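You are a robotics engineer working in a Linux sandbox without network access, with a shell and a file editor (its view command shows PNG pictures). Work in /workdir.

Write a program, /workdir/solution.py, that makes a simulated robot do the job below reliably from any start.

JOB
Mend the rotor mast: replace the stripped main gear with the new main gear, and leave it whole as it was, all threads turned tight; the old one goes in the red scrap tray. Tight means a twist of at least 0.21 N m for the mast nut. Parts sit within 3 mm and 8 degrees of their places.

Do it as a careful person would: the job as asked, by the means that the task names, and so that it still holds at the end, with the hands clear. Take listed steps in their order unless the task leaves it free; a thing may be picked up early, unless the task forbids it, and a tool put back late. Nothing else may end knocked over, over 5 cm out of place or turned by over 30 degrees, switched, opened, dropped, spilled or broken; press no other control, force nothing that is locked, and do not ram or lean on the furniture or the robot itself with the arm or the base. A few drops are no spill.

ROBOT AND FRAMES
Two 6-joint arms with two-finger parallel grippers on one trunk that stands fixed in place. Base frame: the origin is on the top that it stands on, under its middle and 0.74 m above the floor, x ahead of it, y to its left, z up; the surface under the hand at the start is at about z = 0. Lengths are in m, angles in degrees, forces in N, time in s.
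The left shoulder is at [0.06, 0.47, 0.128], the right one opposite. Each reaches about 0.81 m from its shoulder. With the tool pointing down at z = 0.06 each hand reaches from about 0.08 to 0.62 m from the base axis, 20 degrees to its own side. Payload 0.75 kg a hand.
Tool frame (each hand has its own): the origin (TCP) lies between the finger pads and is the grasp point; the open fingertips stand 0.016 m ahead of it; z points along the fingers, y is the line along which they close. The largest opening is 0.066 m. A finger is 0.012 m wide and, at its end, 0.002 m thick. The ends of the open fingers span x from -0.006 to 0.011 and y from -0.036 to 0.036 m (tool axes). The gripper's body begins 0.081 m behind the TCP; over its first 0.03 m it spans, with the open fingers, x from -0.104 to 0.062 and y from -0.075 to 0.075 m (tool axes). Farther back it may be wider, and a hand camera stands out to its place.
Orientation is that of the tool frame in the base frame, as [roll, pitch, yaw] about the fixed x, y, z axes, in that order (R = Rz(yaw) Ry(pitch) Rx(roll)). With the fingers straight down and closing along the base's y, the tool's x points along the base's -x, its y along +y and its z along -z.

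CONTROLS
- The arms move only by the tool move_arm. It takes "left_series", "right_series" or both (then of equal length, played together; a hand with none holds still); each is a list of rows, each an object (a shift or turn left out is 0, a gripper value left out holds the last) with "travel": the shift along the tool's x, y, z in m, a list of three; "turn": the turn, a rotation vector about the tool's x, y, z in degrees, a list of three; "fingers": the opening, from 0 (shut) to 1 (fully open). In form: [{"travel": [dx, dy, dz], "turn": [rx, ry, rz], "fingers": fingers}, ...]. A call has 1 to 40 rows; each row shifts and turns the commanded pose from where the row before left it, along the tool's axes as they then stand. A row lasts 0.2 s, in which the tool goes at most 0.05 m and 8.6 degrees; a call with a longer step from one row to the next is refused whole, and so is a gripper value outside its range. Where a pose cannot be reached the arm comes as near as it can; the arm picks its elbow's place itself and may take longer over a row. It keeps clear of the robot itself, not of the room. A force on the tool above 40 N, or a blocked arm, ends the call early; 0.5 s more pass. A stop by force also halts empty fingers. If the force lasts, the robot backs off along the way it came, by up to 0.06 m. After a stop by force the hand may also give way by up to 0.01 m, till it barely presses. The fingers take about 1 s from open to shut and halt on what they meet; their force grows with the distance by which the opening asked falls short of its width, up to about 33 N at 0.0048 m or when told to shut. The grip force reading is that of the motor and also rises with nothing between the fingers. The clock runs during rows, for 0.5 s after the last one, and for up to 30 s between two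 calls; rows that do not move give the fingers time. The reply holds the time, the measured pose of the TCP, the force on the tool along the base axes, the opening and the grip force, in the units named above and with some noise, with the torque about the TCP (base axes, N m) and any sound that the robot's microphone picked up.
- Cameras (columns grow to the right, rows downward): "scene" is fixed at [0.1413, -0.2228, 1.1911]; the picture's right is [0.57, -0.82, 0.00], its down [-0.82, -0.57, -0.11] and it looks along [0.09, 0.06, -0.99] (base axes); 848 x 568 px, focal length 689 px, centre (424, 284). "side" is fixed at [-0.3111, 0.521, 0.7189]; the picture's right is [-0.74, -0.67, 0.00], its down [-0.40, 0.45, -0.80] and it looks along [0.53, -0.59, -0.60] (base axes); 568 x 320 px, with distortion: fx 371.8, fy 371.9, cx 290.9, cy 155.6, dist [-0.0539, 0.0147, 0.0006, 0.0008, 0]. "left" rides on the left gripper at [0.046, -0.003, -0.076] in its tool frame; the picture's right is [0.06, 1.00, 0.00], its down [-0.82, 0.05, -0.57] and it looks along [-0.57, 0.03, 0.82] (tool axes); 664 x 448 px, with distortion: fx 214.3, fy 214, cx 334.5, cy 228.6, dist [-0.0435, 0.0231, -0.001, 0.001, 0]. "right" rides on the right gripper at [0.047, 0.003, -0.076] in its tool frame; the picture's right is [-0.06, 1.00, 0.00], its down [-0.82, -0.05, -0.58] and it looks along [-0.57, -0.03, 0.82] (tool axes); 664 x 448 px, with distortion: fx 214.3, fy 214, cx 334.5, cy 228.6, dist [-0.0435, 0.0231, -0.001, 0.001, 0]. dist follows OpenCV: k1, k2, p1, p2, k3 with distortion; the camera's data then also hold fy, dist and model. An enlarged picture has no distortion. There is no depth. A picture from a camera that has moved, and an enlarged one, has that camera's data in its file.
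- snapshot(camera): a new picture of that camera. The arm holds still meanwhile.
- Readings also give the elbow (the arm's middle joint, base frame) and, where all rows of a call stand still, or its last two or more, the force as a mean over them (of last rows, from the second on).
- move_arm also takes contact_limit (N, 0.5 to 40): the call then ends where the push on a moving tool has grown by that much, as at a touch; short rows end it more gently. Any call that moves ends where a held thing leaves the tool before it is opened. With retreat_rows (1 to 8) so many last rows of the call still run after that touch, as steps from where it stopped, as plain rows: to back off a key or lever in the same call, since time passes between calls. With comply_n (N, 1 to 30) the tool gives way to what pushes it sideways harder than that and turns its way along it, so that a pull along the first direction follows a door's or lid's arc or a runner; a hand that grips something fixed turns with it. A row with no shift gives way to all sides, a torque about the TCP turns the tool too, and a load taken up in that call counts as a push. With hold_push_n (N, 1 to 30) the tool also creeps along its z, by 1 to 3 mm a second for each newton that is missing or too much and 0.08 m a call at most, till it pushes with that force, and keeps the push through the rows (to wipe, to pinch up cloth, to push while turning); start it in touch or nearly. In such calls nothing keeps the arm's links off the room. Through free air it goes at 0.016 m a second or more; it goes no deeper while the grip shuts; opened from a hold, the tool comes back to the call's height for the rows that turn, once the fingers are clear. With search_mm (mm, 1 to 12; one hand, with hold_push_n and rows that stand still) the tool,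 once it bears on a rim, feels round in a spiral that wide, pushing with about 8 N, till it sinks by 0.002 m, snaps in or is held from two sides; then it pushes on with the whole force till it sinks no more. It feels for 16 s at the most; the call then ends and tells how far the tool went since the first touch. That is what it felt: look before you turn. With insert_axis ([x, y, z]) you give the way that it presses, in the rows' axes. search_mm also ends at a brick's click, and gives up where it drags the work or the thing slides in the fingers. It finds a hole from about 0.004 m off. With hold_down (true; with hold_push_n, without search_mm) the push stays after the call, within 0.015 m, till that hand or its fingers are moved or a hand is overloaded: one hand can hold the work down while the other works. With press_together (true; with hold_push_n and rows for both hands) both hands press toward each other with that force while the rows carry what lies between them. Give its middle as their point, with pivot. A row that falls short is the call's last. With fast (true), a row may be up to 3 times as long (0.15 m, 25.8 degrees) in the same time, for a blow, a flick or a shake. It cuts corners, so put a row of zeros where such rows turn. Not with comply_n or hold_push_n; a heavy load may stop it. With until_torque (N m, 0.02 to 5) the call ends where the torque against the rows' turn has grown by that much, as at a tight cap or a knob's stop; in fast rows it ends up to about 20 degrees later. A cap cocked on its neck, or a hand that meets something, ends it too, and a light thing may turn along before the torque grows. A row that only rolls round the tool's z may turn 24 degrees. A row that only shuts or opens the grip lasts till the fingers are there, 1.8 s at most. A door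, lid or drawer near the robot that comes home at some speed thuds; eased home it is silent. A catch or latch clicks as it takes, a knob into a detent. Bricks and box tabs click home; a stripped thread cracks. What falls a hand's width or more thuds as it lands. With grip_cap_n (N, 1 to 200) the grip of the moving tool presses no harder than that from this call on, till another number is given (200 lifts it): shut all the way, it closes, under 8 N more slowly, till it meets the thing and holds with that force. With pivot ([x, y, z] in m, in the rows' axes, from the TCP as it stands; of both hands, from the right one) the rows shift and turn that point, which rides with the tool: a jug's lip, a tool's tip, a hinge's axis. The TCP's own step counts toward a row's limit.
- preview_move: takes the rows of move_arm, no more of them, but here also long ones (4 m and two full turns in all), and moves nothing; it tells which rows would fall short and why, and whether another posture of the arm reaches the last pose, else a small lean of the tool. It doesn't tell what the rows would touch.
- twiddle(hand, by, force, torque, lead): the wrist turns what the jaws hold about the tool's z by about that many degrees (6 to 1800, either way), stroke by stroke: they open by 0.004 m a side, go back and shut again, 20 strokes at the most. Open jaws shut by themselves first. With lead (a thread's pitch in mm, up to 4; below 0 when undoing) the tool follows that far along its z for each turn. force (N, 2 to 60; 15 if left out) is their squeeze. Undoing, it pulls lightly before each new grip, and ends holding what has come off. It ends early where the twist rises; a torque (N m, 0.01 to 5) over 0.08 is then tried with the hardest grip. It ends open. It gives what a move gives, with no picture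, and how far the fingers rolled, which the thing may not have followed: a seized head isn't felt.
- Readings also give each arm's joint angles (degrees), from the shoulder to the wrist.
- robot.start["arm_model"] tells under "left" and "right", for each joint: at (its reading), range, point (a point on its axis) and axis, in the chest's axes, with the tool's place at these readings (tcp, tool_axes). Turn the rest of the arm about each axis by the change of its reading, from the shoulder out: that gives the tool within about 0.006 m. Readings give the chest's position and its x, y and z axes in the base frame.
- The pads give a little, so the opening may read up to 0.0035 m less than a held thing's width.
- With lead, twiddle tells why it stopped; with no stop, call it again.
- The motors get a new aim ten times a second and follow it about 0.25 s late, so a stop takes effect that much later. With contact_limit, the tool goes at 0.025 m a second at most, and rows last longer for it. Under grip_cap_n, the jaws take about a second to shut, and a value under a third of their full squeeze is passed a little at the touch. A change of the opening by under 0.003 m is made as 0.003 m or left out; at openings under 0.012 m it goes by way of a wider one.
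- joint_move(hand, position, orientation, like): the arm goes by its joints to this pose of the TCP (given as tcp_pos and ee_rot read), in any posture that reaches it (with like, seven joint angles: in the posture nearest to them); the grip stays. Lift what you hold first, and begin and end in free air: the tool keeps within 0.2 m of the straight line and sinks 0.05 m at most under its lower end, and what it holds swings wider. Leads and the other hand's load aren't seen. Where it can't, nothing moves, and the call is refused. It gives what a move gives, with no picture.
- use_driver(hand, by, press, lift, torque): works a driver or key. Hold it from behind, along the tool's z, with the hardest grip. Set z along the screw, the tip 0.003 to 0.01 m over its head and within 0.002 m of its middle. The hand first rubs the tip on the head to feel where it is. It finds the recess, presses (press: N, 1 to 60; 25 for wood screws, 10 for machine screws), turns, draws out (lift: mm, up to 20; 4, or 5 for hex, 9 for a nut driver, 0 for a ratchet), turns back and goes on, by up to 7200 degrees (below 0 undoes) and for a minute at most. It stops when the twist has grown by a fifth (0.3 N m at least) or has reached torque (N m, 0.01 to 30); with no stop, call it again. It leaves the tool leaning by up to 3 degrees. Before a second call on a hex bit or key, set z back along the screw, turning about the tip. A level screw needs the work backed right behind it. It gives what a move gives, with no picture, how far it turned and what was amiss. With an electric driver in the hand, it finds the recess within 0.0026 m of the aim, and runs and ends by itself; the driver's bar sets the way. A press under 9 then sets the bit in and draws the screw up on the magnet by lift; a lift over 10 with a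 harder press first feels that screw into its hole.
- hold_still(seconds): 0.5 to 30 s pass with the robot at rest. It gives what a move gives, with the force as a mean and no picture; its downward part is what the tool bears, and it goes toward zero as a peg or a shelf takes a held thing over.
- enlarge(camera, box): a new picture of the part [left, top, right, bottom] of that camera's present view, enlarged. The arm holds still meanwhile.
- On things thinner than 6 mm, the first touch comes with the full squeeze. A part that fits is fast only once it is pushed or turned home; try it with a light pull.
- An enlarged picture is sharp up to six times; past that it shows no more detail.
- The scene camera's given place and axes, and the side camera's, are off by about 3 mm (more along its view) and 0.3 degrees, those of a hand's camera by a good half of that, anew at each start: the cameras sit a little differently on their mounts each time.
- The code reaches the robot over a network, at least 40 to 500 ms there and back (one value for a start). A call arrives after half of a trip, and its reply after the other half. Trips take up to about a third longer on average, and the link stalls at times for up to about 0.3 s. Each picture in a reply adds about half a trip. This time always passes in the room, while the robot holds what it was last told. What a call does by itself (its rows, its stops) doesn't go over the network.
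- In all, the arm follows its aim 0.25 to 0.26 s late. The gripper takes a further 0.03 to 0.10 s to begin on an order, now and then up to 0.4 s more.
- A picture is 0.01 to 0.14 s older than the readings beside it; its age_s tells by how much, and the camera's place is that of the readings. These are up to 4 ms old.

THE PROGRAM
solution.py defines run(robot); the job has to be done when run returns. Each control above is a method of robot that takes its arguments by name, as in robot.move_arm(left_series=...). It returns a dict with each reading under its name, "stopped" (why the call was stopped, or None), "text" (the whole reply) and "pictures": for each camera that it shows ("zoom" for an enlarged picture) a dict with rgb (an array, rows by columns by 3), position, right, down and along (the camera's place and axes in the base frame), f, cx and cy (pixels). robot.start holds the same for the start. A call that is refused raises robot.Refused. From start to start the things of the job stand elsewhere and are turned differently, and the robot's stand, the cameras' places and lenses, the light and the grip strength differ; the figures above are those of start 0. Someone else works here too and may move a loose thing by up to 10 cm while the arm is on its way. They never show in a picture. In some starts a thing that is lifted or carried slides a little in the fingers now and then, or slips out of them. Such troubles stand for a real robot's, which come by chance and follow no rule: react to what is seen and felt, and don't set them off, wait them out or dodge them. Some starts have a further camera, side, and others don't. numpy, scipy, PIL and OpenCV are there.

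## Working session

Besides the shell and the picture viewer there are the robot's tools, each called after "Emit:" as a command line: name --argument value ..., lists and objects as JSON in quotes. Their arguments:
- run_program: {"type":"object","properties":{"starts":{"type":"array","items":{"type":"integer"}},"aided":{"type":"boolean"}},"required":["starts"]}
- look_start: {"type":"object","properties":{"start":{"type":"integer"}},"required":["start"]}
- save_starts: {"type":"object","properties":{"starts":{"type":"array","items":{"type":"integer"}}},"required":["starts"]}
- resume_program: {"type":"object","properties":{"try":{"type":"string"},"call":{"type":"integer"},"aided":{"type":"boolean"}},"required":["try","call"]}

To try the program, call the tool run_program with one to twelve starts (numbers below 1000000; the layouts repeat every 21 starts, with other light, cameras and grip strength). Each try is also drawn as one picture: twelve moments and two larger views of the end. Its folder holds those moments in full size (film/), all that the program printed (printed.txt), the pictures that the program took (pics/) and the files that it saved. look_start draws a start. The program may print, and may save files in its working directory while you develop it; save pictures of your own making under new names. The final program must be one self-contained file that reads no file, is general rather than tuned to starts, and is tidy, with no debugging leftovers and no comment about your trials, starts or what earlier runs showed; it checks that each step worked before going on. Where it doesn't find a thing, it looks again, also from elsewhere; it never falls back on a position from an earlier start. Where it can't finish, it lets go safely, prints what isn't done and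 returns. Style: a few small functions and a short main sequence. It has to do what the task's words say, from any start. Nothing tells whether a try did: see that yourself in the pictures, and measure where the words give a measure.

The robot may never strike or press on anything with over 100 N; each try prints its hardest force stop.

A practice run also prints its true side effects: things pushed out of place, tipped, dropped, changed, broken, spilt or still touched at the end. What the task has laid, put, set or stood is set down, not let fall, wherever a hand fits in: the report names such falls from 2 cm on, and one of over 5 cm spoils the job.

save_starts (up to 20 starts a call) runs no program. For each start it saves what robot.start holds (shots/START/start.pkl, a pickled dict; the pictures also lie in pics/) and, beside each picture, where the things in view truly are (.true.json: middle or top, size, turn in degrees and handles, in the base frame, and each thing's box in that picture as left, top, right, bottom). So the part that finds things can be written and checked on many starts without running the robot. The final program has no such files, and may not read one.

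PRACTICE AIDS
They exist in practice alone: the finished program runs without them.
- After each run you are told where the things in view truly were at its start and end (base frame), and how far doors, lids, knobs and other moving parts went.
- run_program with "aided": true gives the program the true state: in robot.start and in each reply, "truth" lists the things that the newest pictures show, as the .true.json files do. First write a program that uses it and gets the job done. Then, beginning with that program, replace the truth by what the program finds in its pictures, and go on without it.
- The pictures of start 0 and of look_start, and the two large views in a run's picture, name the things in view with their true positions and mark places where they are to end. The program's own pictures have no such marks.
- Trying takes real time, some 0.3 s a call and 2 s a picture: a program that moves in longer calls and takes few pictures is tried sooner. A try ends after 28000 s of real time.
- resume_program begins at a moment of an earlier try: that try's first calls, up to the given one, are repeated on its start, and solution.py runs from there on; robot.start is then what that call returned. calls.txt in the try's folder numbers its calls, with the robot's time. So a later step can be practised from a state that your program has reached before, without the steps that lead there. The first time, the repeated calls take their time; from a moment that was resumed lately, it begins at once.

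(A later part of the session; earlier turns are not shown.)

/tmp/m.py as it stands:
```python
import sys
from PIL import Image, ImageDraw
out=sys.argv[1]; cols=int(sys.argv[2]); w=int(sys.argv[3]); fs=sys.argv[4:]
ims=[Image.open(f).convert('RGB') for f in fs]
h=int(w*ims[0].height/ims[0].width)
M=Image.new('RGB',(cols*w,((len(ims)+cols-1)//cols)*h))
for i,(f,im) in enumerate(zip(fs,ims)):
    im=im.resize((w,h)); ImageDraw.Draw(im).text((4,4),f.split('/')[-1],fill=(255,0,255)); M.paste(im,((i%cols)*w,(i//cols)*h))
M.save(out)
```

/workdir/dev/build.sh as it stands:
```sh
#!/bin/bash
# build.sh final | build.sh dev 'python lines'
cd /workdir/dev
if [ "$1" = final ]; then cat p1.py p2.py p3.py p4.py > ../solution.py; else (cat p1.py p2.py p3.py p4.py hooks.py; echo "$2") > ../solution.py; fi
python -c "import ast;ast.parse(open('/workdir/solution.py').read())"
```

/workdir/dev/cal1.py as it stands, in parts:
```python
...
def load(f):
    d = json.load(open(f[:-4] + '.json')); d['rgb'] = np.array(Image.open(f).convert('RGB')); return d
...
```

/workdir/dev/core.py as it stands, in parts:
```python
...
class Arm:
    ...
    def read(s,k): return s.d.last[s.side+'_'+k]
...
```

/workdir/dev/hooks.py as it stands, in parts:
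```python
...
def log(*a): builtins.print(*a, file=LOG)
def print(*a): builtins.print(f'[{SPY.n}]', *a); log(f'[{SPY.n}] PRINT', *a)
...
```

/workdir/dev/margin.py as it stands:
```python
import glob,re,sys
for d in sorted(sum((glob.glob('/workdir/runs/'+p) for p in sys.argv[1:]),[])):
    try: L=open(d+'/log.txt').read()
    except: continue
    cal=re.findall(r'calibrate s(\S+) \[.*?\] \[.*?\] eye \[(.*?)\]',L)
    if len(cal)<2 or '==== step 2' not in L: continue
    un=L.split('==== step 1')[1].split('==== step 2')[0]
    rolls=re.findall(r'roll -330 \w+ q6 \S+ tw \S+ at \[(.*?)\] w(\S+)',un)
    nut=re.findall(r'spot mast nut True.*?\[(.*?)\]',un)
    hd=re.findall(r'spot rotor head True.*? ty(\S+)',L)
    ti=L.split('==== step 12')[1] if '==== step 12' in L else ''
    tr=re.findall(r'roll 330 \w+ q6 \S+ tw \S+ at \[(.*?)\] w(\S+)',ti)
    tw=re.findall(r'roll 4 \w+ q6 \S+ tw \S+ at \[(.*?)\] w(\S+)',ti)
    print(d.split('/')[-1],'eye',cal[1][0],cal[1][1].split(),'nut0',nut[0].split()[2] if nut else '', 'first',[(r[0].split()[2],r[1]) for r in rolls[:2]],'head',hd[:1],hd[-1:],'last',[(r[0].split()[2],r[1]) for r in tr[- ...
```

```bash
cd /workdir/runs; python ../dev/margin.py '040_*'; for s in 310 50 14; do echo == $s; grep -nE "TURNED|MOVED|PRINT|forcing|spot swashplate|spot rotor head|==== step (9|1[0-9])|!!" 040_start$s/log.txt | grep -v "torque" | cut -c1-190 | tail -32; done; python ../dev/near.py '040_*' | tail -30
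```

```text
040_start111 eye 0.91 ['50.9', '2.6', '-78.9'] nut0 167.1 first [('188.', '0.0298'), ('191.4', '0.0298')] head ['0.0'] ['0.0'] last [('189.2', '0.0298'), ('189.2', '0.0298')]
040_start14 eye 0.93 ['45.3', '2.3', '-77.4'] nut0 167.4 first [('188.5', '0.0298'), ('190.8', '0.0298')] head ['0.0'] ['0.0'] last [('187.7', '0.03'), ('187.7', '0.03')]
040_start310 eye 0.95 ['50.', '1.7', '-80.7'] nut0 167.1 first [('188.7', '0.03'), ('190.9', '0.0298')] head ['0.0'] ['0.0'] last [('189.4', '0.03'), ('189.4', '0.0299')]
040_start50 eye 0.96 ['44.', '2.4', '-72.6'] nut0 166.3 first [('188.3', '0.03'), ('192.1', '0.0301')] head ['0.0'] ['0.0'] last [('188.', '0.03'), ('188.', '0.03')]
== 310
70:[100] spot rotor head True r0.006 c0 s0.64 t1.00 [ -0.1  -0.7 137.7] y-0.1 l0.1 |est-true [-0.   0.4 -0.8] ty0.0 tt0
74:[105] spot rotor head True r0.006 c0 s0.74 t0.93 [  0.1  -0.1 137.9] y-0.0 l0.3 |est-true [ 0.1  0.9 -0.6] ty0.0 tt0
87:[126] spot swashplate True r0.006 c0 s0.78 t0.88 [  0.1  -0.8 103.3] y-0.1 l0.1 |est-true [ 0.2 -0.8  1.3] ty0.0 tt0
91:[132] spot swashplate True r0.006 c0 s0.75 t0.88 [ -0.1  -0.1 102.6] y0.3 l0.1 |est-true [-0.1 -0.1  0.6] ty0.0 tt0
212:==== step 9 refit the swashplate at call 322 (860 s, cpu 69)
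217:[325] spot swashplate True r0.12 c0 s0.79 t1.00 [  39.2 -125.     8.5] y-89.3 l0.7 |est-true [ 0.2  0.7 -1.5] ty-89.0 tt0
221:[332] spot swashplate True r0.01 c0 s0.72 t0.99 [  39.4 -125.7    9.8] y-89.1 l0.7 |est-true [ 0.1  0.2 -0.1] ty-89.0 tt0
230:[356] spot swashplate True r0.006 c0 s0.76 t0.94 [  0.7  -0.1 102.2] y0.9 l0.1 |est-true [ 0.7 -0.1  0.2] ty1.0 tt0
231:==== step 10 refit the head at call 356 (945 s, cpu 79)
236:[359] spot rotor head True r0.12 c0 s0.70 t1.00 [129.6 -69.6   7.9] y0.3 l0.9 |est-true [-0.1  0.4 -2.6] ty0.0 tt0
240:[366] spot rotor head True r0.01 c0 s0.71 t1.00 [129.8 -70.3   9.6] y0.1 l0.3 |est-true [-0.2 -0.2 -0.9] ty0.0 tt0
249:[386] spot rotor head True r0.006 c0 s0.74 t0.95 [  0.2   0.2 137.8] y0.0 l0.2 |est-true [-0.8  0.2 -0.7] ty0.0 tt0
250:==== step 11 start the nut at call 386 (1017 s, cpu 86)
270:==== step 12 tighten the nut at call 413 (1091 s, cpu 91)
295:forcing a low grip
297:[456] TURNED head -90.0 (call 455) -> -61.0
313:==== step 13 see that the head is straight at call 475 (1323 s, cpu 99)
317:[478] spot rotor head True r0.006 c0 s0.67 t0.67 [ -0.5  -0.  139.4] y28.5 l0.1 |est-true [-0.5  0.   1.9] ty29.0 tt0
319:==== step 14  at call 479 (1332 s, cpu 101)
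320:[479] PRINT REDO head [ -0.5  -0.  139.4] y28.5 l0.1
376:[563] spot rotor head True r0.006 c0 s0.58 t1.00 [ -0.6  -0.3 139.2] y28.6 l0.1 |est-true [-0.6  0.7  0.7] ty29.0 tt0
380:[568] spot rotor head True r0.006 c0 s0.78 t0.87 [  0.3   0.4 137.9] y28.7 l0.3 |est-true [ 0.3  1.5 -0.6] ty29.0 tt0
389:[587] spot rotor head True r0.006 c0 s0.72 t0.91 [ -0.1  -0.4 138.1] y-0.1 l0.2 |est-true [ 0.9  0.7 -0.4] ty0.0 tt0
396:[593] MOVED mast nut [0.404, -0.28, 0.017] (call 592) -> [0.402, -0.376, 0.017] yaw -118.0->-138.0 tilt 0
400:[595] PRINT the mast nut is not where it was
462:[693] spot rotor head True r0.006 c0 s0.64 t0.73 [ -0.1   0.  136.5] y-0.1 l0.1 |est-true [ 0.9  1.1 -1. ] ty0.0 tt0
464:[694] PRINT after redo True [ -0.1   0.  136.5] y-0.1 l0.1
== 50
70:[96] spot rotor head True r0.006 c0 s0.67 t1.00 [ -0.2  -0.  137.8] y0.0 l0.2 |est-true [-0.2  0.  -0.7] ty0.0 tt0
74:[101] spot rotor head True r0.006 c0 s0.77 t0.93 [ -0.1  -0.  137.4] y0.1 l0.3 |est-true [-0.1  0.  -1.1] ty0.0 tt0
87:[122] spot swashplate True r0.006 c0 s0.77 t0.88 [ -0.1   0.  101.9] y0.5 l0.1 |est-true [-0.  -0.  -0.1] ty0.0 tt0
91:[127] spot swashplate True r0.006 c0 s0.78 t0.88 [  0.1   0.3 102.3] y0.3 l0.1 |est-true [0.  0.3 0.3] ty0.0 tt0
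211:==== step 9 refit the swashplate at call 313 (872 s, cpu 65)
216:[316] spot swashplate True r0.12 c0 s0.80 t1.00 [  40.1 -124.2    8.7] y-89.1 l0.7 |est-true [-0.   0.6 -1.2] ty-89.0 tt0
220:[323] spot swashplate True r0.01 c0 s0.72 t1.00 [  39.9 -124.7   10. ] y-88.9 l0.7 |est-true [-0.3  0.1 -0. ] ty-89.0 tt0
229:[347] spot swashplate True r0.006 c0 s0.76 t0.94 [  0.2   0.5 102.2] y0.8 l0.0 |est-true [0.2 0.4 0.2] ty1.0 tt0
230:==== step 10 refit the head at call 347 (956 s, cpu 73)
235:[350] spot rotor head True r0.12 c0 s0.72 t1.00 [129.9 -70.    9.5] y0.1 l1.2 |est-true [ 0.1  0.3 -1. ] ty0.0 tt0
239:[357] spot rotor head True r0.01 c0 s0.71 t1.00 [130.2 -69.9   9.7] y0.1 l0.5 |est-true [ 0.2  0.2 -0.8] ty0.0 tt0
248:[379] spot rotor head True r0.006 c0 s0.74 t1.00 [ -0.6  -0.2 137.1] y-0.2 l0.1 |est-true [-0.6 -0.2 -1.4] ty0.0 tt0
249:==== step 11 start the nut at call 379 (1030 s, cpu 80)
269:==== step 12 tighten the nut at call 405 (1105 s, cpu 85)
294:forcing a low grip
296:[451] TURNED head -90.0 (call 450) -> -57.0
312:==== step 13 see that the head is straight at call 470 (1369 s, cpu 94)
316:[473] spot rotor head True r0.006 c0 s0.66 t0.67 [ -0.8  -0.7 138.8] y32.6 l0.1 |est-true [-0.8 -0.6  1.3] ty33.0 tt0
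318:==== step 14  at call 474 (1381 s, cpu 96)
319:[474] PRINT REDO head [ -0.8  -0.7 138.8] y32.6 l0.1
375:[557] spot rotor head True r0.006 c0 s0.63 t1.00 [ -0.7  -0.9 138.4] y32.5 l0.1 |est-true [-0.7  0.2 -0.1] ty32.0 tt0
379:[562] spot rotor head True r0.006 c0 s0.80 t0.87 [ -0.2  -0.5 137.5] y32.5 l0.3 |est-true [-0.2  0.6 -1. ] ty32.0 tt0
388:[581] spot rotor head True r0.006 c0 s0.74 t0.95 [ -0.5  -0.7 137.6] y-0.1 l0.2 |est-true [-0.5  0.3 -0.9] ty0.0 tt0
449:[670] spot rotor head True r0.006 c0 s0.70 t0.73 [ -0.3  -0.6 137.7] y-0.3 l0.2 |est-true [-0.3  0.5  0.2] ty0.0 tt0
451:[671] PRINT after redo True [ -0.3  -0.6 137.7] y-0.3 l0.2
== 14
70:[97] spot rotor head True r0.006 c0 s0.64 t0.98 [ -0.3   0.2 137.9] y0.1 l0.2 |est-true [-0.3  0.3 -0.6] ty0.0 tt0
74:[102] spot rotor head True r0.006 c0 s0.71 t0.91 [ -0.1   0.  137. ] y0.1 l0.2 |est-true [-0.1  0.1 -1.5] ty0.0 tt0
87:[123] spot swashplate True r0.006 c0 s0.74 t0.88 [  0.    0.  102.1] y0.2 l0.1 |est-true [ 0.  -0.   0.1] ty0.0 tt0
91:[128] spot swashplate True r0.006 c0 s0.74 t0.88 [  0.1   0.3 102.3] y0.3 l0.0 |est-true [0.1 0.3 0.3] ty0.0 tt0
211:==== step 9 refit the swashplate at call 316 (972 s, cpu 68)
216:[319] spot swashplate True r0.12 c0 s0.82 t1.00 [  39.  -123.1    9.1] y-87.6 l0.7 |est-true [-0.2  0.7 -0.8] ty-89.0 tt0
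220:[326] spot swashplate True r0.01 c0 s0.67 t0.92 [  39.  -124.4    9.9] y-88.9 l0.5 |est-true [-0.3 -0.4 -0.1] ty-89.0 tt0
223:[333] !! stopped in row 4 (right hand): the held thing left the tool; the commanded pose is now the  [('right', array([  41., -124.,   88.]), [0.3108, -0.2034, 0.1102], 0.0)]
224:[335] PRINT the swashplate is not between the fingers
229:[344] spot swashplate True r0.12 c0 s0.78 t1.00 [  37.5 -124.     9.1] y-89.8 l0.8 |est-true [ 0.4  0.8 -0.9] ty-90.0 tt0
233:[351] spot swashplate True r0.01 c0 s0.69 t1.00 [  37.6 -124.3    9.3] y-89.9 l0.8 |est-true [ 0.4  0.6 -0.7] ty-90.0 tt0
242:[374] spot swashplate True r0.006 c0 s0.73 t0.94 [ -0.1  -0.2 101.1] y0.6 l0.0 |est-true [-0.1  0.7 -0.9] ty1.0 tt0
243:==== step 10 refit the head at call 374 (1125 s, cpu 85)
248:[377] spot rotor head True r0.12 c0 s0.69 t1.00 [130.2 -69.1   7.8] y0.2 l0.5 |est-true [ 0.3 -0.1 -2.7] ty0.0 tt0
252:[384] spot rotor head True r0.01 c0 s0.65 t1.00 [129.9 -69.4   9.6] y0.1 l0.3 |est-true [-0.1 -0.4 -0.9] ty0.0 tt0
261:[406] spot rotor head True r0.006 c0 s0.69 t0.92 [  0.2   0.9 136.7] y0.1 l0.1 |est-true [-0.8 -0.1 -1.8] ty0.0 tt0
262:==== step 11 start the nut at call 406 (1218 s, cpu 94)
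282:==== step 12 tighten the nut at call 431 (1290 s, cpu 98)
307:forcing a low grip
309:[481] TURNED head -90.0 (call 480) -> -60.0
311:[483] TURNED head -60.0 (call 482) -> -32.0
325:==== step 13 see that the head is straight at call 501 (1603 s, cpu 106)
329:[504] spot rotor head True r0.006 c0 s0.59 t0.60 [  0.    0.5 135.9] y58.6 l0.2 |est-true [ 1.   0.5 -1.6] ty59.0 tt0
331:==== step 14  at call 505 (1616 s, cpu 107)
332:[505] PRINT REDO head [  0.    0.5 135.9] y58.6 l0.2
388:[593] spot rotor head True r0.006 c0 s0.54 t0.84 [ -0.6   0.7 137.5] y58.6 l0.1 |est-true [ 0.4  0.7 -1. ] ty59.0 tt0
392:[598] spot rotor head True r0.006 c0 s0.73 t0.87 [ -0.5   1.1 136.8] y58.5 l0.1 |est-true [ 0.5  1.1 -1.7] ty59.0 tt0
401:[617] spot rotor head True r0.006 c0 s0.69 t0.89 [ -0.6   0.7 136.2] y0.1 l0.0 |est-true [ 0.4  1.7 -2.3] ty0.0 tt0
463:[710] spot rotor head True r0.006 c0 s0.68 t0.67 [ -0.2   0.7 135.7] y-0.1 l0.1 |est-true [ 0.8  1.7 -1.8] ty0.0 tt0
465:[711] PRINT after redo True [ -0.2   0.7 135.7] y-0.1 l0.1
[472] PRINT REDO head [ -0.8 -0.7 138.3] y28.6 l0.1
[625] spot mast nut True r0.006 c0 s0.75 t1.00 [ -0.6 1. 171. ] y165.0 l0.0 |est-true [-0.6 2. -0. ] ty210.0 tt0
[667] PRINT after redo True [ -0. -0.4 138. ] y-0.1 l0.1
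## 040_start14
[185] look True s0.41 shift [-0.6 -0.7 -0.4] [-0. 0.2 -0. ] at [ -1. -3. 108.]
[196] hold True stripped gear s0.61 w0.0312 d [-0.9 -0.2 -1.1] [-0.1 -0. 0. ] part [ 11.7 -251.5 63.7] y-0.0 l0.3 |est-true [-1.2 1.5 -0.3] ty0.0 tt0
[333] !! stopped in row 4 (right hand): the held thing left the tool; the commanded pose is now the [('right', array([ 41., -124., 88.]), [0.3108, -0.2034, 0.1102], 0.0)]
[335] PRINT the swashplate is not between the fingers
[505] PRINT REDO head [ 0. 0.5 135.9] y58.6 l0.2
[606] hold True rotor head s0.70 w0.0309 d [-1. -0.2 1.8] [-0.2 0.2 0.4] part [ -0.4 -0.5 199.8] y-0.3 l0.5 |est-true [ 0.7 2.6 -1.7] ty0.0 tt0
[684] spot mast nut True r0.006 c0 s0.78 t1.00 [ 0. 0.5 167.8] y164.4 l0.1 |est-true [ 1. 1.5 -0.2] ty239.0 tt0
[710] spot rotor head True r0.006 c0 s0.68 t0.67 [ -0.2 0.7 135.7] y-0.1 l0.1 |est-true [ 0.8 1.7 -1.8] ty0.0 tt0
[711] PRINT after redo True [ -0.2 0.7 135.7] y-0.1 l0.1
## 040_start310
[88] hold True mast nut s0.85 w0.0308 d [-1.2 -0.2 0.5] [ 0.1 -0.2 0. ] part [ 135.5 -195.5 60.8] y-0.4 l0.9 |est-true [ 0.5 3.4 -2.2] ty146.0 tt1
[284] look True s0.38 shift [ 0.1 0. -0.8] [ 0.1 -0. -0.1] at [ 1. 1. 106.]
[479] PRINT REDO head [ -0.5 -0. 139.4] y28.5 l0.1
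[593] MOVED mast nut [0.404, -0.28, 0.017] (call 592) -> [0.402, -0.376, 0.017] yaw -118.0->-138.0 tilt 0
[595] spot mast nut False r0.01 c0 s0.03 t-1.00 [ 134.5 -199.8 8.1] y0.1 l0.0 |est-true [ 2.5 96.2 -1.9] ty-48.0 tt0
[595] PRINT the mast nut is not where it was
[651] spot mast nut True r0.006 c0 s0.78 t1.00 [ -0.1 0.5 171.6] y117.1 l0.1 |est-true [1. 1.5 0.6] ty125.0 tt0
[669] spot mast nut True r0.006 c0 s0.79 t1.00 [ 0. 0.5 169.1] y117.1 l0.1 |est-true [1.1 1.5 1.1] ty183.0 tt0
[690] spot mast nut True r0.006 c0 s0.81 t1.00 [ 1. 0.6 167.4] y117.1 l0.0 |est-true [2. 1.6 0.4] ty109.0 tt0
[694] PRINT after redo True [ -0.1 0. 136.5] y-0.1 l0.1
## 040_start50
[174] spot scrap tray True r0.12 c0 s0.93 t1.00 [ 13.9 -246.8 6. ] y-0.1 l1.6 |est-true [-0.7 3.2 -4.5] ty0.0 tt0
[202] spot scrap tray True r0.12 c0 s0.97 t0.90 [ 13.9 -246.9 4.8] y-0.0 l0.1 |est-true [-1. 3.1 -5.7] ty0.0 tt0
[272] look True s0.39 shift [-1. 0.3 0.5] [-0. 0.1 0. ] at [ -1. 1. 107.]
[474] PRINT REDO head [ -0.8 -0.7 138.8] y32.6 l0.1
[671] PRINT after redo True [ -0.3 -0.6 137.7] y-0.3 l0.2
```

```bash
cd /workdir/dev; cat > sw.py <<'E'
import pickle, glob, sys, re
for d in sorted(sum((glob.glob('/workdir/runs/' + p) for p in sys.argv[1:]), [])):
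    try: f = open(d + '/rec.pk', 'rb')
    except: continue
    steps = dict((int(a), int(b)) for a, b in re.findall(r'==== step (\d+) .*?at call (\d+)', open(d + '/log.txt').read()))
    if 12 not in steps: continue
    out, last = [], None
    while True:
        try: r = pickle.load(f)
        except EOFError: break
        if r['n'] < steps[10] - 1: continue
        t = r['truth']; v = tuple(t[k]['yaw'] if k in t else None for k in ('swashplate', 'bearing block', 'rotor head'))
        if v != last and v[0] is not None: out.append(f"{r['n']}:{v[0]:.0f}/{v[1] if v[1] is None else round(v[1])}"); last = v
    print(d.split('/')[-1], steps[11], steps[12], ' '.join(out))
E
python sw.py '040_*' '036_*' '030_*' '023_*'
```

```text
023_start12 382 408 349:-90/-90
023_start13 392 419 358:-90/-90
023_start14 392 421 359:-91/-77
023_start16 583 610 551:-90/-90
023_start18 437 465 405:-90/-90
023_start22 383 409 352:-90/-90
023_start24 413 440 382:-90/-80 413:-91/-80
023_start25 387 414 356:-90/-90 447:-90/-91 483:-91/-91
023_start31 394 420 362:-90/-88
023_start36 385 411 353:-90/-90 415:-91/-90 474:-91/-90
023_start50 426 453 395:-90/-91
030_start100 407 432 375:-90/-102
030_start101 382 408 350:-90/-90 473:-90/-91
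030_start102 424 451 393:-90/-96
030_start103 445 472 391:-90/-65
030_start104 382 408 350:-90/-90
030_start105 378 405 346:-90/-90 466:-90/-91
030_start106 382 408 348:-90/-91
030_start107 377 403 345:-90/-89 463:-90/-90
030_start108 392 419 361:-90/-90
030_start109 379 405 347:-90/-90
030_start110 400 426 351:-90/-90 361:-90/-90 400:-90/-90
030_start111 451 478 419:-90/-90
036_start10 430 456 399:-89/-90 477:-89/-91 515:-90/-91
036_start108 401 429 347:-89/-90 357:-89/-90 401:-89/-90
036_start110 404 432 372:-89/-90
036_start201 375 401 345:-89/-93
036_start207 375 402 344:-89/-90
036_start8 382 408 349:-89/-90
040_start111 377 403 346:-89/-90 451:-89/-90 468:-89/-90 521:-89/-90 579:-89/-90 663:-90/-91
040_start14 406 431 374:-89/-90 456:-89/-89 485:-90/-90 617:-90/-90
040_start310 386 413 356:-89/-90 417:-90/-90 460:-93/-92 475:-94/-93 493:-94/-92 522:-93/-92 529:-94/-92 587:-94/-92 690:-94/-93
040_start50 379 405 347:-89/-90 455:-91/-91 500:-92/-91 581:-91/-91 612:-92/-91
```

```bash
cd /workdir/dev; ./build.sh final; mkdir -p old/v041; cp p?.py hooks.py ../solution.py old/v041/; awk 'length>120' ../solution.py; wc -l ../solution.py; grep -nE "open\(|truth|pickle|TODO|debug" ../solution.py
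```

```text
1144 ../solution.py
```

Emit:
run_program --starts '[400,401,402,403,404,405,406,407,408,409,410,411]'

```text
start 400: the program ran to its end; ended at 152 s after 90 calls; force stops 0; side effects: none; picture: runs/041_start400/film.png
truly, at the start (base frame, m): main gear middle [0.284, 0.22, 0.024], turned 128.0 degrees; bearing block middle [0.27, -0.08, 0.088], turned -90.0 degrees; swashplate middle [0.266, -0.08, 0.12], turned -90.0 degrees; rotor head middle [0.27, -0.08, 0.152], turned -90.0 degrees; mast nut middle [0.27, -0.08, 0.174], turned -90.0 degrees; stripped main gear middle [0.27, -0.08, 0.06], turned -90.0 degrees; red scrap tray inside top [0.285, -0.33, 0.014], turned -90.0 degrees; blue tool box lid middle [0.623, 0.355, 0.27], turned to -0.0 degrees (shut 0.0, open 100.0); scrap tray middle [0.285, -0.33, 0.023], turned -90.0 degrees; mast stand middle [0.27, -0.08, 0.093], turned -90.0 degrees; blue tool box middle [0.631, 0.352, 0.115], turned 65.0 degrees; rotor project board middle [0.325, -0.08, 0.01], turned -90.0 degrees; blue tool box latch middle [0.749, 0.392, 0.237], turned to -0.0 degrees (shut 0.0, open 80.0); rotor leaflet middle [0.568, -0.426, 0.133], turned -90.0 degrees
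truly, at the end (base frame, m): main gear middle [0.284, 0.22, 0.024], turned 128.0 degrees; bearing block middle [0.27, -0.08, 0.088], turned -90.0 degrees; swashplate middle [0.266, -0.08, 0.12], turned -90.0 degrees; rotor head middle [0.27, -0.08, 0.152], turned -90.0 degrees; mast nut middle [0.27, -0.08, 0.174], turned -90.0 degrees; stripped main gear middle [0.27, -0.08, 0.06], turned -90.0 degrees; red scrap tray inside top [0.285, -0.33, 0.014], turned -90.0 degrees; scrap tray middle [0.285, -0.33, 0.023], turned -90.0 degrees; rotor leaflet middle [0.568, -0.426, 0.133], turned -90.0 degrees; blue tool box lid middle [0.623, 0.355, 0.27], turned to -0.0 degrees (shut 0.0, open 100.0); blue tool box middle [0.631, 0.352, 0.115], turned 65.0 degrees
truly, parts that move: blue tool box lid turns from 0 (shut) to 100 (open) degrees: -0 at the start, -0 to -0 on the way, -0 at the end; blue tool box latch turns from 0 (shut) to 80 (open) degrees: -0 at the start, -0 to -0 on the way, -0 at the end
the board was not found
the board was not found
the board was not found
the board was not found
the board was not found
the board was not found
not done: find the work, unscrew the nut, take off the nut, take off the head, take off the swashplate, take off the block, scrap the old gear, fit the new gear, refit the block, refit the swashplate, refit the head, start the nut, tighten the nut, see that the head is straight

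start 401: the program ran to its end; ended at 781 s after 482 calls; force stops 0; side effects: none; picture: runs/041_start401/film.png
truly, at the start (base frame, m): main gear middle [0.266, 0.19, 0.024], turned -150.0 degrees; bearing block middle [0.27, -0.08, 0.088], turned -90.0 degrees; swashplate middle [0.266, -0.08, 0.12], turned -90.0 degrees; rotor head middle [0.27, -0.08, 0.152], turned -90.0 degrees; mast nut middle [0.27, -0.08, 0.174], turned -90.0 degrees; stripped main gear middle [0.27, -0.08, 0.06], turned -90.0 degrees; red scrap tray inside top [0.285, -0.33, 0.014], turned -90.0 degrees; scrap tray middle [0.285, -0.33, 0.023], turned -90.0 degrees; mast stand middle [0.27, -0.08, 0.093], turned -90.0 degrees; blue tool box lid middle [0.623, 0.355, 0.27], turned to -0.0 degrees (shut 0.0, open 100.0); rotor project board middle [0.325, -0.08, 0.01], turned -90.0 degrees; blue tool box middle [0.631, 0.352, 0.115], turned 65.0 degrees; rotor leaflet middle [0.603, -0.394, 0.133], turned -90.0 degrees
truly, at the end (base frame, m): main gear middle [0.271, -0.08, 0.06], turned -90.0 degrees; bearing block middle [0.27, -0.08, 0.088], turned -90.0 degrees; swashplate middle [0.266, -0.08, 0.12], turned -90.0 degrees; rotor head middle [0.27, -0.081, 0.152], turned -90.0 degrees; mast nut middle [0.27, -0.08, 0.174], turned -142.0 degrees; stripped main gear middle [0.288, -0.328, 0.028], turned -90.0 degrees; red scrap tray inside top [0.285, -0.33, 0.014], turned -90.0 degrees; scrap tray middle [0.285, -0.33, 0.023], turned -90.0 degrees; blue tool box lid middle [0.623, 0.355, 0.27], turned to -0.0 degrees (shut 0.0, open 100.0); rotor leaflet middle [0.603, -0.394, 0.133], turned -90.0 degrees; blue tool box middle [0.631, 0.352,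 0.115], turned 65.0 degrees
truly, parts that move: blue tool box lid turns from 0 (shut) to 100 (open) degrees: -0 at the start, -0 to -0 on the way, -0 at the end

start 402: the program ran to its end; ended at 929 s after 475 calls; force stops 0; side effects: none; picture: runs/041_start402/film.png
truly, at the start (base frame, m): main gear middle [0.331, 0.207, 0.024], turned -52.0 degrees; swashplate middle [0.266, -0.08, 0.12], turned -90.0 degrees; rotor head middle [0.27, -0.08, 0.152], turned -90.0 degrees; mast nut middle [0.27, -0.08, 0.174], turned -90.0 degrees; stripped main gear middle [0.27, -0.08, 0.06], turned -90.0 degrees; red scrap tray inside top [0.285, -0.33, 0.014], turned -90.0 degrees; mast stand middle [0.27, -0.08, 0.093], turned -90.0 degrees; scrap tray middle [0.285, -0.33, 0.023], turned -90.0 degrees; rotor project board middle [0.325, -0.08, 0.01], turned -90.0 degrees; blue tool box lid middle [0.623, 0.355, 0.27], turned to -0.0 degrees (shut 0.0, open 100.0); blue tool box middle [0.63, 0.352, 0.115], turned 65.0 degrees; rotor leaflet middle [0.584, -0.395, 0.133], turned -88.0 degrees
truly, at the end (base frame, m): main gear middle [0.27, -0.081, 0.06], turned -90.0 degrees; bearing block middle [0.27, -0.081, 0.088], turned -90.0 degrees; swashplate middle [0.266, -0.08, 0.12], turned -89.0 degrees; rotor head middle [0.27, -0.081, 0.152], turned -90.0 degrees; mast nut middle [0.27, -0.08, 0.174], turned -95.0 degrees; stripped main gear middle [0.289, -0.327, 0.028], turned -91.0 degrees; red scrap tray inside top [0.285, -0.33, 0.014], turned -90.0 degrees; scrap tray middle [0.285, -0.33, 0.023], turned -90.0 degrees; rotor leaflet middle [0.584, -0.395, 0.133], turned -88.0 degrees; blue tool box lid middle [0.623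, 0.355, 0.27], turned to -0.0 degrees (shut 0.0, open 100.0); blue tool box middle [0.63, 0.352, 0.115], turned 65.0 degrees; mast stand middle [0.27, -0.08, 0.093], turned -90.0 degrees
truly, parts that move: blue tool box lid turns from 0 (shut) to 100 (open) degrees: -0 at the start, -0 to -0 on the way, -0 at the end

start 403: the program ran to its end; ended at 772 s after 467 calls; force stops 0; side effects: none; picture: runs/041_start403/film.png
truly, at the start (base frame, m): main gear middle [0.248, 0.151, 0.024], turned -162.0 degrees; swashplate middle [0.266, -0.08, 0.12], turned -90.0 degrees; rotor head middle [0.27, -0.08, 0.152], turned -90.0 degrees; mast nut middle [0.27, -0.08, 0.174], turned -90.0 degrees; stripped main gear middle [0.27, -0.08, 0.06], turned -90.0 degrees; red scrap tray inside top [0.285, -0.33, 0.014], turned -90.0 degrees; blue tool box lid middle [0.623, 0.355, 0.27], turned to -0.0 degrees (shut 0.0, open 100.0); scrap tray middle [0.285, -0.33, 0.023], turned -90.0 degrees; mast stand middle [0.27, -0.08, 0.093], turned -90.0 degrees; blue tool box middle [0.631, 0.352, 0.115], turned 65.0 degrees; rotor project board middle [0.325, -0.08, 0.01], turned -90.0 degrees; rotor leaflet middle [0.579, -0.397, 0.133], turned -87.0 degrees
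truly, at the end (base frame, m): main gear middle [0.27, -0.081, 0.06], turned -90.0 degrees; bearing block middle [0.27, -0.081, 0.088], turned -90.0 degrees; swashplate middle [0.266, -0.081, 0.12], turned -90.0 degrees; rotor head middle [0.27, -0.081, 0.152], turned -90.0 degrees; mast nut middle [0.27, -0.081, 0.174], turned -84.0 degrees; stripped main gear middle [0.286, -0.324, 0.028], turned -91.0 degrees; red scrap tray inside top [0.285, -0.33, 0.014], turned -90.0 degrees; scrap tray middle [0.285, -0.33, 0.023], turned -90.0 degrees; rotor leaflet middle [0.579, -0.397, 0.133], turned -87.0 degrees; blue tool box lid middle [0.623, 0.355, 0.27], turned to -0.0 degrees (shut 0.0, open 100.0); blue tool box middle [0.631, 0.352, 0.115], turned 65.0 degrees; mast stand middle [0.27, -0.081, 0.093], turned -90.0 degrees
truly, parts that move: blue tool box lid turns from 0 (shut) to 100 (open) degrees: -0 at the start, -0 to -0 on the way, -0 at the end

start 404: the program ran to its end; ended at 789 s after 475 calls; force stops 0; side effects: none; picture: runs/041_start404/film.png
truly, at the start (base frame, m): main gear middle [0.321, 0.23, 0.024], turned -158.0 degrees; bearing block middle [0.27, -0.08, 0.088], turned -90.0 degrees; swashplate middle [0.266, -0.08, 0.12], turned -90.0 degrees; rotor head middle [0.27, -0.08, 0.152], turned -90.0 degrees; mast nut middle [0.27, -0.08, 0.174], turned -90.0 degrees; stripped main gear middle [0.27, -0.08, 0.06], turned -90.0 degrees; red scrap tray inside top [0.285, -0.33, 0.014], turned -90.0 degrees; mast stand middle [0.27, -0.08, 0.093], turned -90.0 degrees; rotor project board middle [0.325, -0.08, 0.01], turned -90.0 degrees; scrap tray middle [0.285, -0.33, 0.023], turned -90.0 degrees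; blue tool box lid middle [0.623, 0.355, 0.27], turned to -0.0 degrees (shut 0.0, open 100.0); blue tool box middle [0.63, 0.352, 0.115], turned 65.0 degrees; rotor leaflet middle [0.607, -0.389, 0.133], turned -91.0 degrees
truly, at the end (base frame, m): main gear middle [0.27, -0.081, 0.06], turned -90.0 degrees; bearing block middle [0.27, -0.08, 0.088], turned -92.0 degrees; swashplate middle [0.266, -0.08, 0.12], turned -89.0 degrees; rotor head middle [0.27, -0.081, 0.152], turned -90.0 degrees; mast nut middle [0.27, -0.081, 0.174], turned -90.0 degrees; stripped main gear middle [0.288, -0.329, 0.028], turned -91.0 degrees; red scrap tray inside top [0.285, -0.33, 0.014], turned -90.0 degrees; scrap tray middle [0.285, -0.33, 0.023], turned -90.0 degrees; blue tool box lid middle [0.623, 0.355, 0.27], turned to -0.0 degrees (shut 0.0, open 100.0); rotor leaflet middle [0.607, -0.389, 0.133], turned -91.0 degrees; blue tool box middle [0.63, 0.352, 0.115], turned 65.0 degrees
truly, parts that move: blue tool box lid turns from 0 (shut) to 100 (open) degrees: -0 at the start, -0 to -0 on the way, -0 at the end

start 405: the program ran to its end; ended at 921 s after 462 calls; force stops 0; side effects: none; picture: runs/041_start405/film.png
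truly, at the start (base frame, m): main gear middle [0.25, 0.235, 0.024], turned 139.0 degrees; swashplate middle [0.266, -0.08, 0.12], turned -90.0 degrees; rotor head middle [0.27, -0.08, 0.152], turned -90.0 degrees; mast nut middle [0.27, -0.08, 0.174], turned -90.0 degrees; stripped main gear middle [0.27, -0.08, 0.06], turned -90.0 degrees; red scrap tray inside top [0.285, -0.33, 0.014], turned -90.0 degrees; scrap tray middle [0.285, -0.33, 0.023], turned -90.0 degrees; mast stand middle [0.27, -0.08, 0.093], turned -90.0 degrees; blue tool box lid middle [0.623, 0.355, 0.27], turned to -0.0 degrees (shut 0.0, open 100.0); rotor project board middle [0.325, -0.08, 0.01], turned -90.0 degrees; blue tool box middle [0.63, 0.352, 0.115], turned 65.0 degrees; rotor leaflet middle [0.591, -0.408, 0.133], turned -95.0 degrees
truly, at the end (base frame, m): main gear middle [0.27, -0.081, 0.06], turned 90.0 degrees; bearing block middle [0.27, -0.08, 0.088], turned -90.0 degrees; swashplate middle [0.266, -0.08, 0.12], turned -90.0 degrees; rotor head middle [0.27, -0.08, 0.152], turned -90.0 degrees; mast nut middle [0.27, -0.08, 0.174], turned -127.0 degrees; stripped main gear middle [0.287, -0.324, 0.028], turned -92.0 degrees; red scrap tray inside top [0.285, -0.33, 0.014], turned -90.0 degrees; scrap tray middle [0.285, -0.33, 0.023], turned -90.0 degrees; blue tool box lid middle [0.623, 0.355, 0.27], turned to -0.0 degrees (shut 0.0, open 100.0); rotor leaflet middle [0.591, -0.408, 0.133], turned -95.0 degrees; blue tool box middle [0.63, 0.352, 0.115], turned 65.0 degrees
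truly, parts that move: blue tool box lid turns from 0 (shut) to 100 (open) degrees: -0 at the start, -0 to -0 on the way, -0 at the end

start 406: the program ran to its end; ended at 864 s after 527 calls; force stops 0; side effects: none; picture: runs/041_start406/film.png
truly, at the start (base frame, m): main gear middle [0.188, 0.172, 0.023], turned 89.0 degrees; bearing block middle [0.27, -0.08, 0.088], turned -90.0 degrees; swashplate middle [0.266, -0.08, 0.12], turned -90.0 degrees; rotor head middle [0.27, -0.08, 0.152], turned -90.0 degrees; mast nut middle [0.27, -0.08, 0.174], turned -90.0 degrees; stripped main gear middle [0.27, -0.08, 0.06], turned -90.0 degrees; red scrap tray inside top [0.285, -0.33, 0.014], turned -90.0 degrees; blue tool box lid middle [0.623, 0.355, 0.27], turned to -0.0 degrees (shut 0.0, open 100.0); scrap tray middle [0.285, -0.33, 0.023], turned -90.0 degrees; mast stand middle [0.27, -0.08, 0.093], turned -90.0 degrees; blue tool box middle [0.631, 0.352, 0.115], turned 65.0 degrees; rotor project board middle [0.325, -0.08, 0.01], turned -90.0 degrees; rotor leaflet middle [0.597, -0.406, 0.133], turned -92.0 degrees
truly, at the end (base frame, m): main gear middle [0.27, -0.081, 0.06], turned 90.0 degrees; bearing block middle [0.27, -0.08, 0.088], turned -90.0 degrees; swashplate middle [0.266, -0.081, 0.12], turned -89.0 degrees; rotor head middle [0.27, -0.081, 0.152], turned -90.0 degrees; mast nut middle [0.27, -0.081, 0.174], turned -98.0 degrees; stripped main gear middle [0.286, -0.329, 0.028], turned -90.0 degrees; red scrap tray inside top [0.285, -0.33, 0.014], turned -90.0 degrees; scrap tray middle [0.285, -0.33, 0.023], turned -90.0 degrees; blue tool box lid middle [0.623, 0.355, 0.27], turned to -0.0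 degrees (shut 0.0, open 100.0); rotor leaflet middle [0.597, -0.406, 0.133], turned -92.0 degrees; blue tool box middle [0.631, 0.352, 0.115], turned 65.0 degrees; mast stand middle [0.27, -0.081, 0.093], turned -90.0 degrees
truly, parts that move: blue tool box lid turns from 0 (shut) to 100 (open) degrees: -0 at the start, -0 to -0 on the way, -0 at the end
the new gear is not where it was

start 407: the program ran to its end; ended at 787 s after 476 calls; force stops 0; side effects: none; picture: runs/041_start407/film.png
truly, at the start (base frame, m): main gear middle [0.295, 0.183, 0.024], turned -123.0 degrees; bearing block middle [0.27, -0.08, 0.088], turned -90.0 degrees; swashplate middle [0.266, -0.08, 0.12], turned -90.0 degrees; rotor head middle [0.27, -0.08, 0.152], turned -90.0 degrees; mast nut middle [0.27, -0.08, 0.174], turned -90.0 degrees; stripped main gear middle [0.27, -0.08, 0.06], turned -90.0 degrees; red scrap tray inside top [0.285, -0.33, 0.014], turned -90.0 degrees; mast stand middle [0.27, -0.08, 0.093], turned -90.0 degrees; blue tool box lid middle [0.623, 0.355, 0.27], turned to -0.0 degrees (shut 0.0, open 100.0); scrap tray middle [0.285, -0.33, 0.023], turned -90.0 degrees; rotor project board middle [0.325, -0.08, 0.01], turned -90.0 degrees; blue tool box middle [0.63, 0.352, 0.115], turned 65.0 degrees; rotor leaflet middle [0.593, -0.403, 0.133], turned -96.0 degrees
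truly, at the end (base frame, m): main gear middle [0.27, -0.08, 0.06], turned -90.0 degrees; bearing block middle [0.27, -0.08, 0.088], turned -90.0 degrees; swashplate middle [0.266, -0.081, 0.12], turned -89.0 degrees; rotor head middle [0.27, -0.081, 0.152], turned -90.0 degrees; mast nut middle [0.27, -0.08, 0.174], turned -128.0 degrees; stripped main gear middle [0.289, -0.327, 0.028], turned -91.0 degrees; red scrap tray inside top [0.285, -0.33, 0.014], turned -90.0 degrees; scrap tray middle [0.285, -0.33, 0.023], turned -90.0 degrees; blue tool box lid middle [0.623, 0.355, 0.27], turned to -0.0 degrees (shut 0.0, open 100.0); rotor leaflet middle [0.593, -0.403, 0.133], turned -96.0 degrees; blue tool box middle [0.63, 0.352, 0.115], turned 65.0 degrees
truly, parts that move: blue tool box lid turns from 0 (shut) to 100 (open) degrees: -0 at the start, -0 to -0 on the way, -0 at the end

start 408: the program ran to its end; ended at 901 s after 489 calls; force stops 0; side effects: none; picture: runs/041_start408/film.png
truly, at the start (base frame, m): main gear middle [0.253, 0.191, 0.024], turned -146.0 degrees; bearing block middle [0.27, -0.08, 0.088], turned -90.0 degrees; swashplate middle [0.266, -0.08, 0.12], turned -90.0 degrees; rotor head middle [0.27, -0.08, 0.152], turned -90.0 degrees; mast nut middle [0.27, -0.08, 0.174], turned -90.0 degrees; stripped main gear middle [0.27, -0.08, 0.06], turned -90.0 degrees; red scrap tray inside top [0.285, -0.33, 0.014], turned -90.0 degrees; blue tool box lid middle [0.623, 0.355, 0.27], turned to -0.0 degrees (shut 0.0, open 100.0); mast stand middle [0.27, -0.08, 0.093], turned -90.0 degrees; scrap tray middle [0.285, -0.33, 0.023], turned -90.0 degrees; blue tool box middle [0.63, 0.352, 0.115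], turned 65.0 degrees; rotor project board middle [0.325, -0.08, 0.01], turned -90.0 degrees; rotor leaflet middle [0.591, -0.388, 0.133], turned -86.0 degrees
truly, at the end (base frame, m): main gear middle [0.27, -0.08, 0.06], turned -89.0 degrees; bearing block middle [0.271, -0.079, 0.088], turned -99.0 degrees; swashplate middle [0.266, -0.079, 0.12], turned -89.0 degrees; rotor head middle [0.27, -0.081, 0.152], turned -90.0 degrees; mast nut middle [0.27, -0.08, 0.174], turned -128.0 degrees; stripped main gear middle [0.29, -0.327, 0.028], turned -94.0 degrees; red scrap tray inside top [0.285, -0.33, 0.014], turned -90.0 degrees; scrap tray middle [0.285, -0.33, 0.023], turned -90.0 degrees; blue tool box lid middle [0.623, 0.355, 0.27], turned to -0.0 degrees (shut 0.0, open 100.0); rotor leaflet middle [0.591, -0.388, 0.133], turned -86.0 degrees; blue tool box middle [0.63, 0.352, 0.115], turned 65.0 degrees; wing rib middle [0.076, -0.355, -0.096], turned -90.0 degrees
truly, parts that move: blue tool box lid turns from 0 (shut) to 100 (open) degrees: -0 at the start, -0 to -0 on the way, -0 at the end
the bearing block is not between the fingers

start 409: the program ran to its end; ended at 794 s after 470 calls; force stops 0; side effects: none; picture: runs/041_start409/film.png
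truly, at the start (base frame, m): main gear middle [0.337, 0.191, 0.024], turned 11.0 degrees; bearing block middle [0.27, -0.08, 0.088], turned -90.0 degrees; swashplate middle [0.266, -0.08, 0.12], turned -90.0 degrees; rotor head middle [0.27, -0.08, 0.152], turned -90.0 degrees; mast nut middle [0.27, -0.08, 0.174], turned -90.0 degrees; stripped main gear middle [0.27, -0.08, 0.06], turned -90.0 degrees; red scrap tray inside top [0.285, -0.33, 0.014], turned -90.0 degrees; blue tool box lid middle [0.623, 0.355, 0.27], turned to -0.0 degrees (shut 0.0, open 100.0); scrap tray middle [0.285, -0.33, 0.023], turned -90.0 degrees; blue tool box middle [0.63, 0.352, 0.115], turned 65.0 degrees; rotor leaflet middle [0.614, -0.392, 0.133], turned -89.0 degrees; mast stand middle [0.27, -0.08, 0.093], turned -90.0 degrees; rotor project board middle [0.325, -0.08, 0.01], turned -90.0 degrees
truly, at the end (base frame, m): main gear middle [0.27, -0.081, 0.06], turned 91.0 degrees; bearing block middle [0.27, -0.081, 0.088], turned -92.0 degrees; swashplate middle [0.266, -0.081, 0.12], turned -89.0 degrees; rotor head middle [0.27, -0.081, 0.152], turned -90.0 degrees; mast nut middle [0.27, -0.081, 0.174], turned -100.0 degrees; stripped main gear middle [0.287, -0.327, 0.028], turned -92.0 degrees; red scrap tray inside top [0.285, -0.33, 0.014], turned -90.0 degrees; scrap tray middle [0.285, -0.33, 0.023], turned -90.0 degrees; blue tool box lid middle [0.623, 0.355, 0.27], turned to -0.0 degrees (shut 0.0, open 100.0); rotor leaflet middle [0.614, -0.392, 0.133], turned -89.0 degrees; blue tool box middle [0.63, 0.352, 0.115], turned 65.0 degrees; mast stand middle [0.27, -0.081, 0.093], turned -90.0 degrees
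truly, parts that move: blue tool box lid turns from 0 (shut) to 100 (open) degrees: -0 at the start, -0 to -0 on the way, -0 at the end

start 410: the program ran to its end; ended at 832 s after 477 calls; force stops 0; side effects: none; picture: runs/041_start410/film.png
truly, at the start (base frame, m): main gear middle [0.188, 0.206, 0.023], turned -154.0 degrees; bearing block middle [0.27, -0.08, 0.088], turned -90.0 degrees; swashplate middle [0.266, -0.08, 0.12], turned -90.0 degrees; rotor head middle [0.27, -0.08, 0.152], turned -90.0 degrees; mast nut middle [0.27, -0.08, 0.174], turned -90.0 degrees; stripped main gear middle [0.27, -0.08, 0.06], turned -90.0 degrees; red scrap tray inside top [0.285, -0.33, 0.014], turned -90.0 degrees; scrap tray middle [0.285, -0.33, 0.023], turned -90.0 degrees; mast stand middle [0.27, -0.08, 0.093], turned -90.0 degrees; rotor project board middle [0.325, -0.08, 0.01], turned -90.0 degrees; rotor leaflet middle [0.594, -0.408, 0.133], turned -84.0 degrees; blue tool box lid middle [0.623, 0.355, 0.27], turned to -0.0 degrees (shut 0.0, open 100.0)
truly, at the end (base frame, m): main gear middle [0.27, -0.081, 0.06], turned -90.0 degrees; bearing block middle [0.27, -0.08, 0.088], turned -90.0 degrees; swashplate middle [0.265, -0.081, 0.12], turned -89.0 degrees; rotor head middle [0.269, -0.081, 0.152], turned -90.0 degrees; mast nut middle [0.27, -0.081, 0.174], turned -91.0 degrees; stripped main gear middle [0.287, -0.329, 0.028], turned -91.0 degrees; red scrap tray inside top [0.285, -0.33, 0.014], turned -90.0 degrees; scrap tray middle [0.285, -0.33, 0.023], turned -90.0 degrees; blue tool box lid middle [0.623, 0.355, 0.27], turned to -0.0 degrees (shut 0.0, open 100.0); rotor leaflet middle [0.594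, -0.408, 0.133], turned -84.0 degrees; blue tool box middle [0.63, 0.352, 0.115], turned 65.0 degrees
truly, parts that move: blue tool box lid turns from 0 (shut) to 100 (open) degrees: -0 at the start, -0 to -0 on the way, -0 at the end

start 411: the program ran to its end; ended at 786 s after 475 calls; force stops 0; side effects: none; picture: runs/041_start411/film.png
truly, at the start (base frame, m): main gear middle [0.231, 0.144, 0.024], turned -115.0 degrees; bearing block middle [0.27, -0.08, 0.088], turned -90.0 degrees; swashplate middle [0.266, -0.08, 0.12], turned -90.0 degrees; rotor head middle [0.27, -0.08, 0.152], turned -90.0 degrees; mast nut middle [0.27, -0.08, 0.174], turned -90.0 degrees; stripped main gear middle [0.27, -0.08, 0.06], turned -90.0 degrees; red scrap tray inside top [0.285, -0.33, 0.014], turned -90.0 degrees; blue tool box lid middle [0.623, 0.355, 0.27], turned to -0.0 degrees (shut 0.0, open 100.0); scrap tray middle [0.285, -0.33, 0.023], turned -90.0 degrees; blue tool box middle [0.63, 0.352, 0.115], turned 65.0 degrees; mast stand middle [0.27, -0.08, 0.093], turned -90.0 degrees; rotor project board middle [0.325, -0.08, 0.01], turned -90.0 degrees; rotor leaflet middle [0.609, -0.366, 0.133], turned -89.0 degrees
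truly, at the end (base frame, m): main gear middle [0.27, -0.081, 0.06], turned -90.0 degrees; bearing block middle [0.27, -0.08, 0.088], turned -92.0 degrees; swashplate middle [0.266, -0.081, 0.12], turned -89.0 degrees; rotor head middle [0.27, -0.081, 0.152], turned -90.0 degrees; mast nut middle [0.27, -0.08, 0.174], turned -92.0 degrees; stripped main gear middle [0.288, -0.328, 0.028], turned -91.0 degrees; red scrap tray inside top [0.285, -0.33, 0.014], turned -90.0 degrees; scrap tray middle [0.285, -0.33, 0.023], turned -90.0 degrees; blue tool box lid middle [0.623, 0.355, 0.27], turned to -0.0 degrees (shut 0.0, open 100.0); rotor leaflet middle [0.609, -0.366, 0.133], turned -89.0 degrees; blue tool box middle [0.63, 0.352, 0.115], turned 65.0 degrees; mast stand middle [0.27, -0.08, 0.093], turned -90.0 degrees
truly, parts that move: blue tool box lid turns from 0 (shut) to 100 (open) degrees: -0 at the start, -0 to -0 on the way, -0 at the end
```

```bash
cd /workdir/runs/041_start400; ls pics | grep png | head -24 | tr '\n' ' '; f=$(ls pics/*scene.png | sed -n 2p); r=$(ls pics/*right.png | sed -n 3p); l=$(ls pics/*left.png | sed -n 3p); echo $f $r $l; python /tmp/m.py /tmp/a.png 2 848 $f pics/000_scene.png $r $l; cat ${f%.png}.json
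```

```text
000_left.png 000_right.png 000_scene.png 000_side.png 003_left.png 004_zoom.png 008_right.png 009_zoom.png 010_scene.png 011_right.png 013_left.png 022_left.png 023_zoom.png 026_right.png 027_zoom.png 028_scene.png 029_right.png 030_left.png 040_left.png 041_zoom.png 044_right.png 045_zoom.png 046_scene.png 047_right.png pics/010_scene.png pics/011_right.png pics/013_left.png
{"position": [-0.2884, 0.6184, 0.8231], "right": [-0.6831, -0.7303, 0.0], "down": [-0.457, 0.4274, -0.7801], "along": [0.5697, -0.5329, -0.6257], "f": 741.0, "cx": 424.0, "cy": 284.0, "age_s": 0.127}
```

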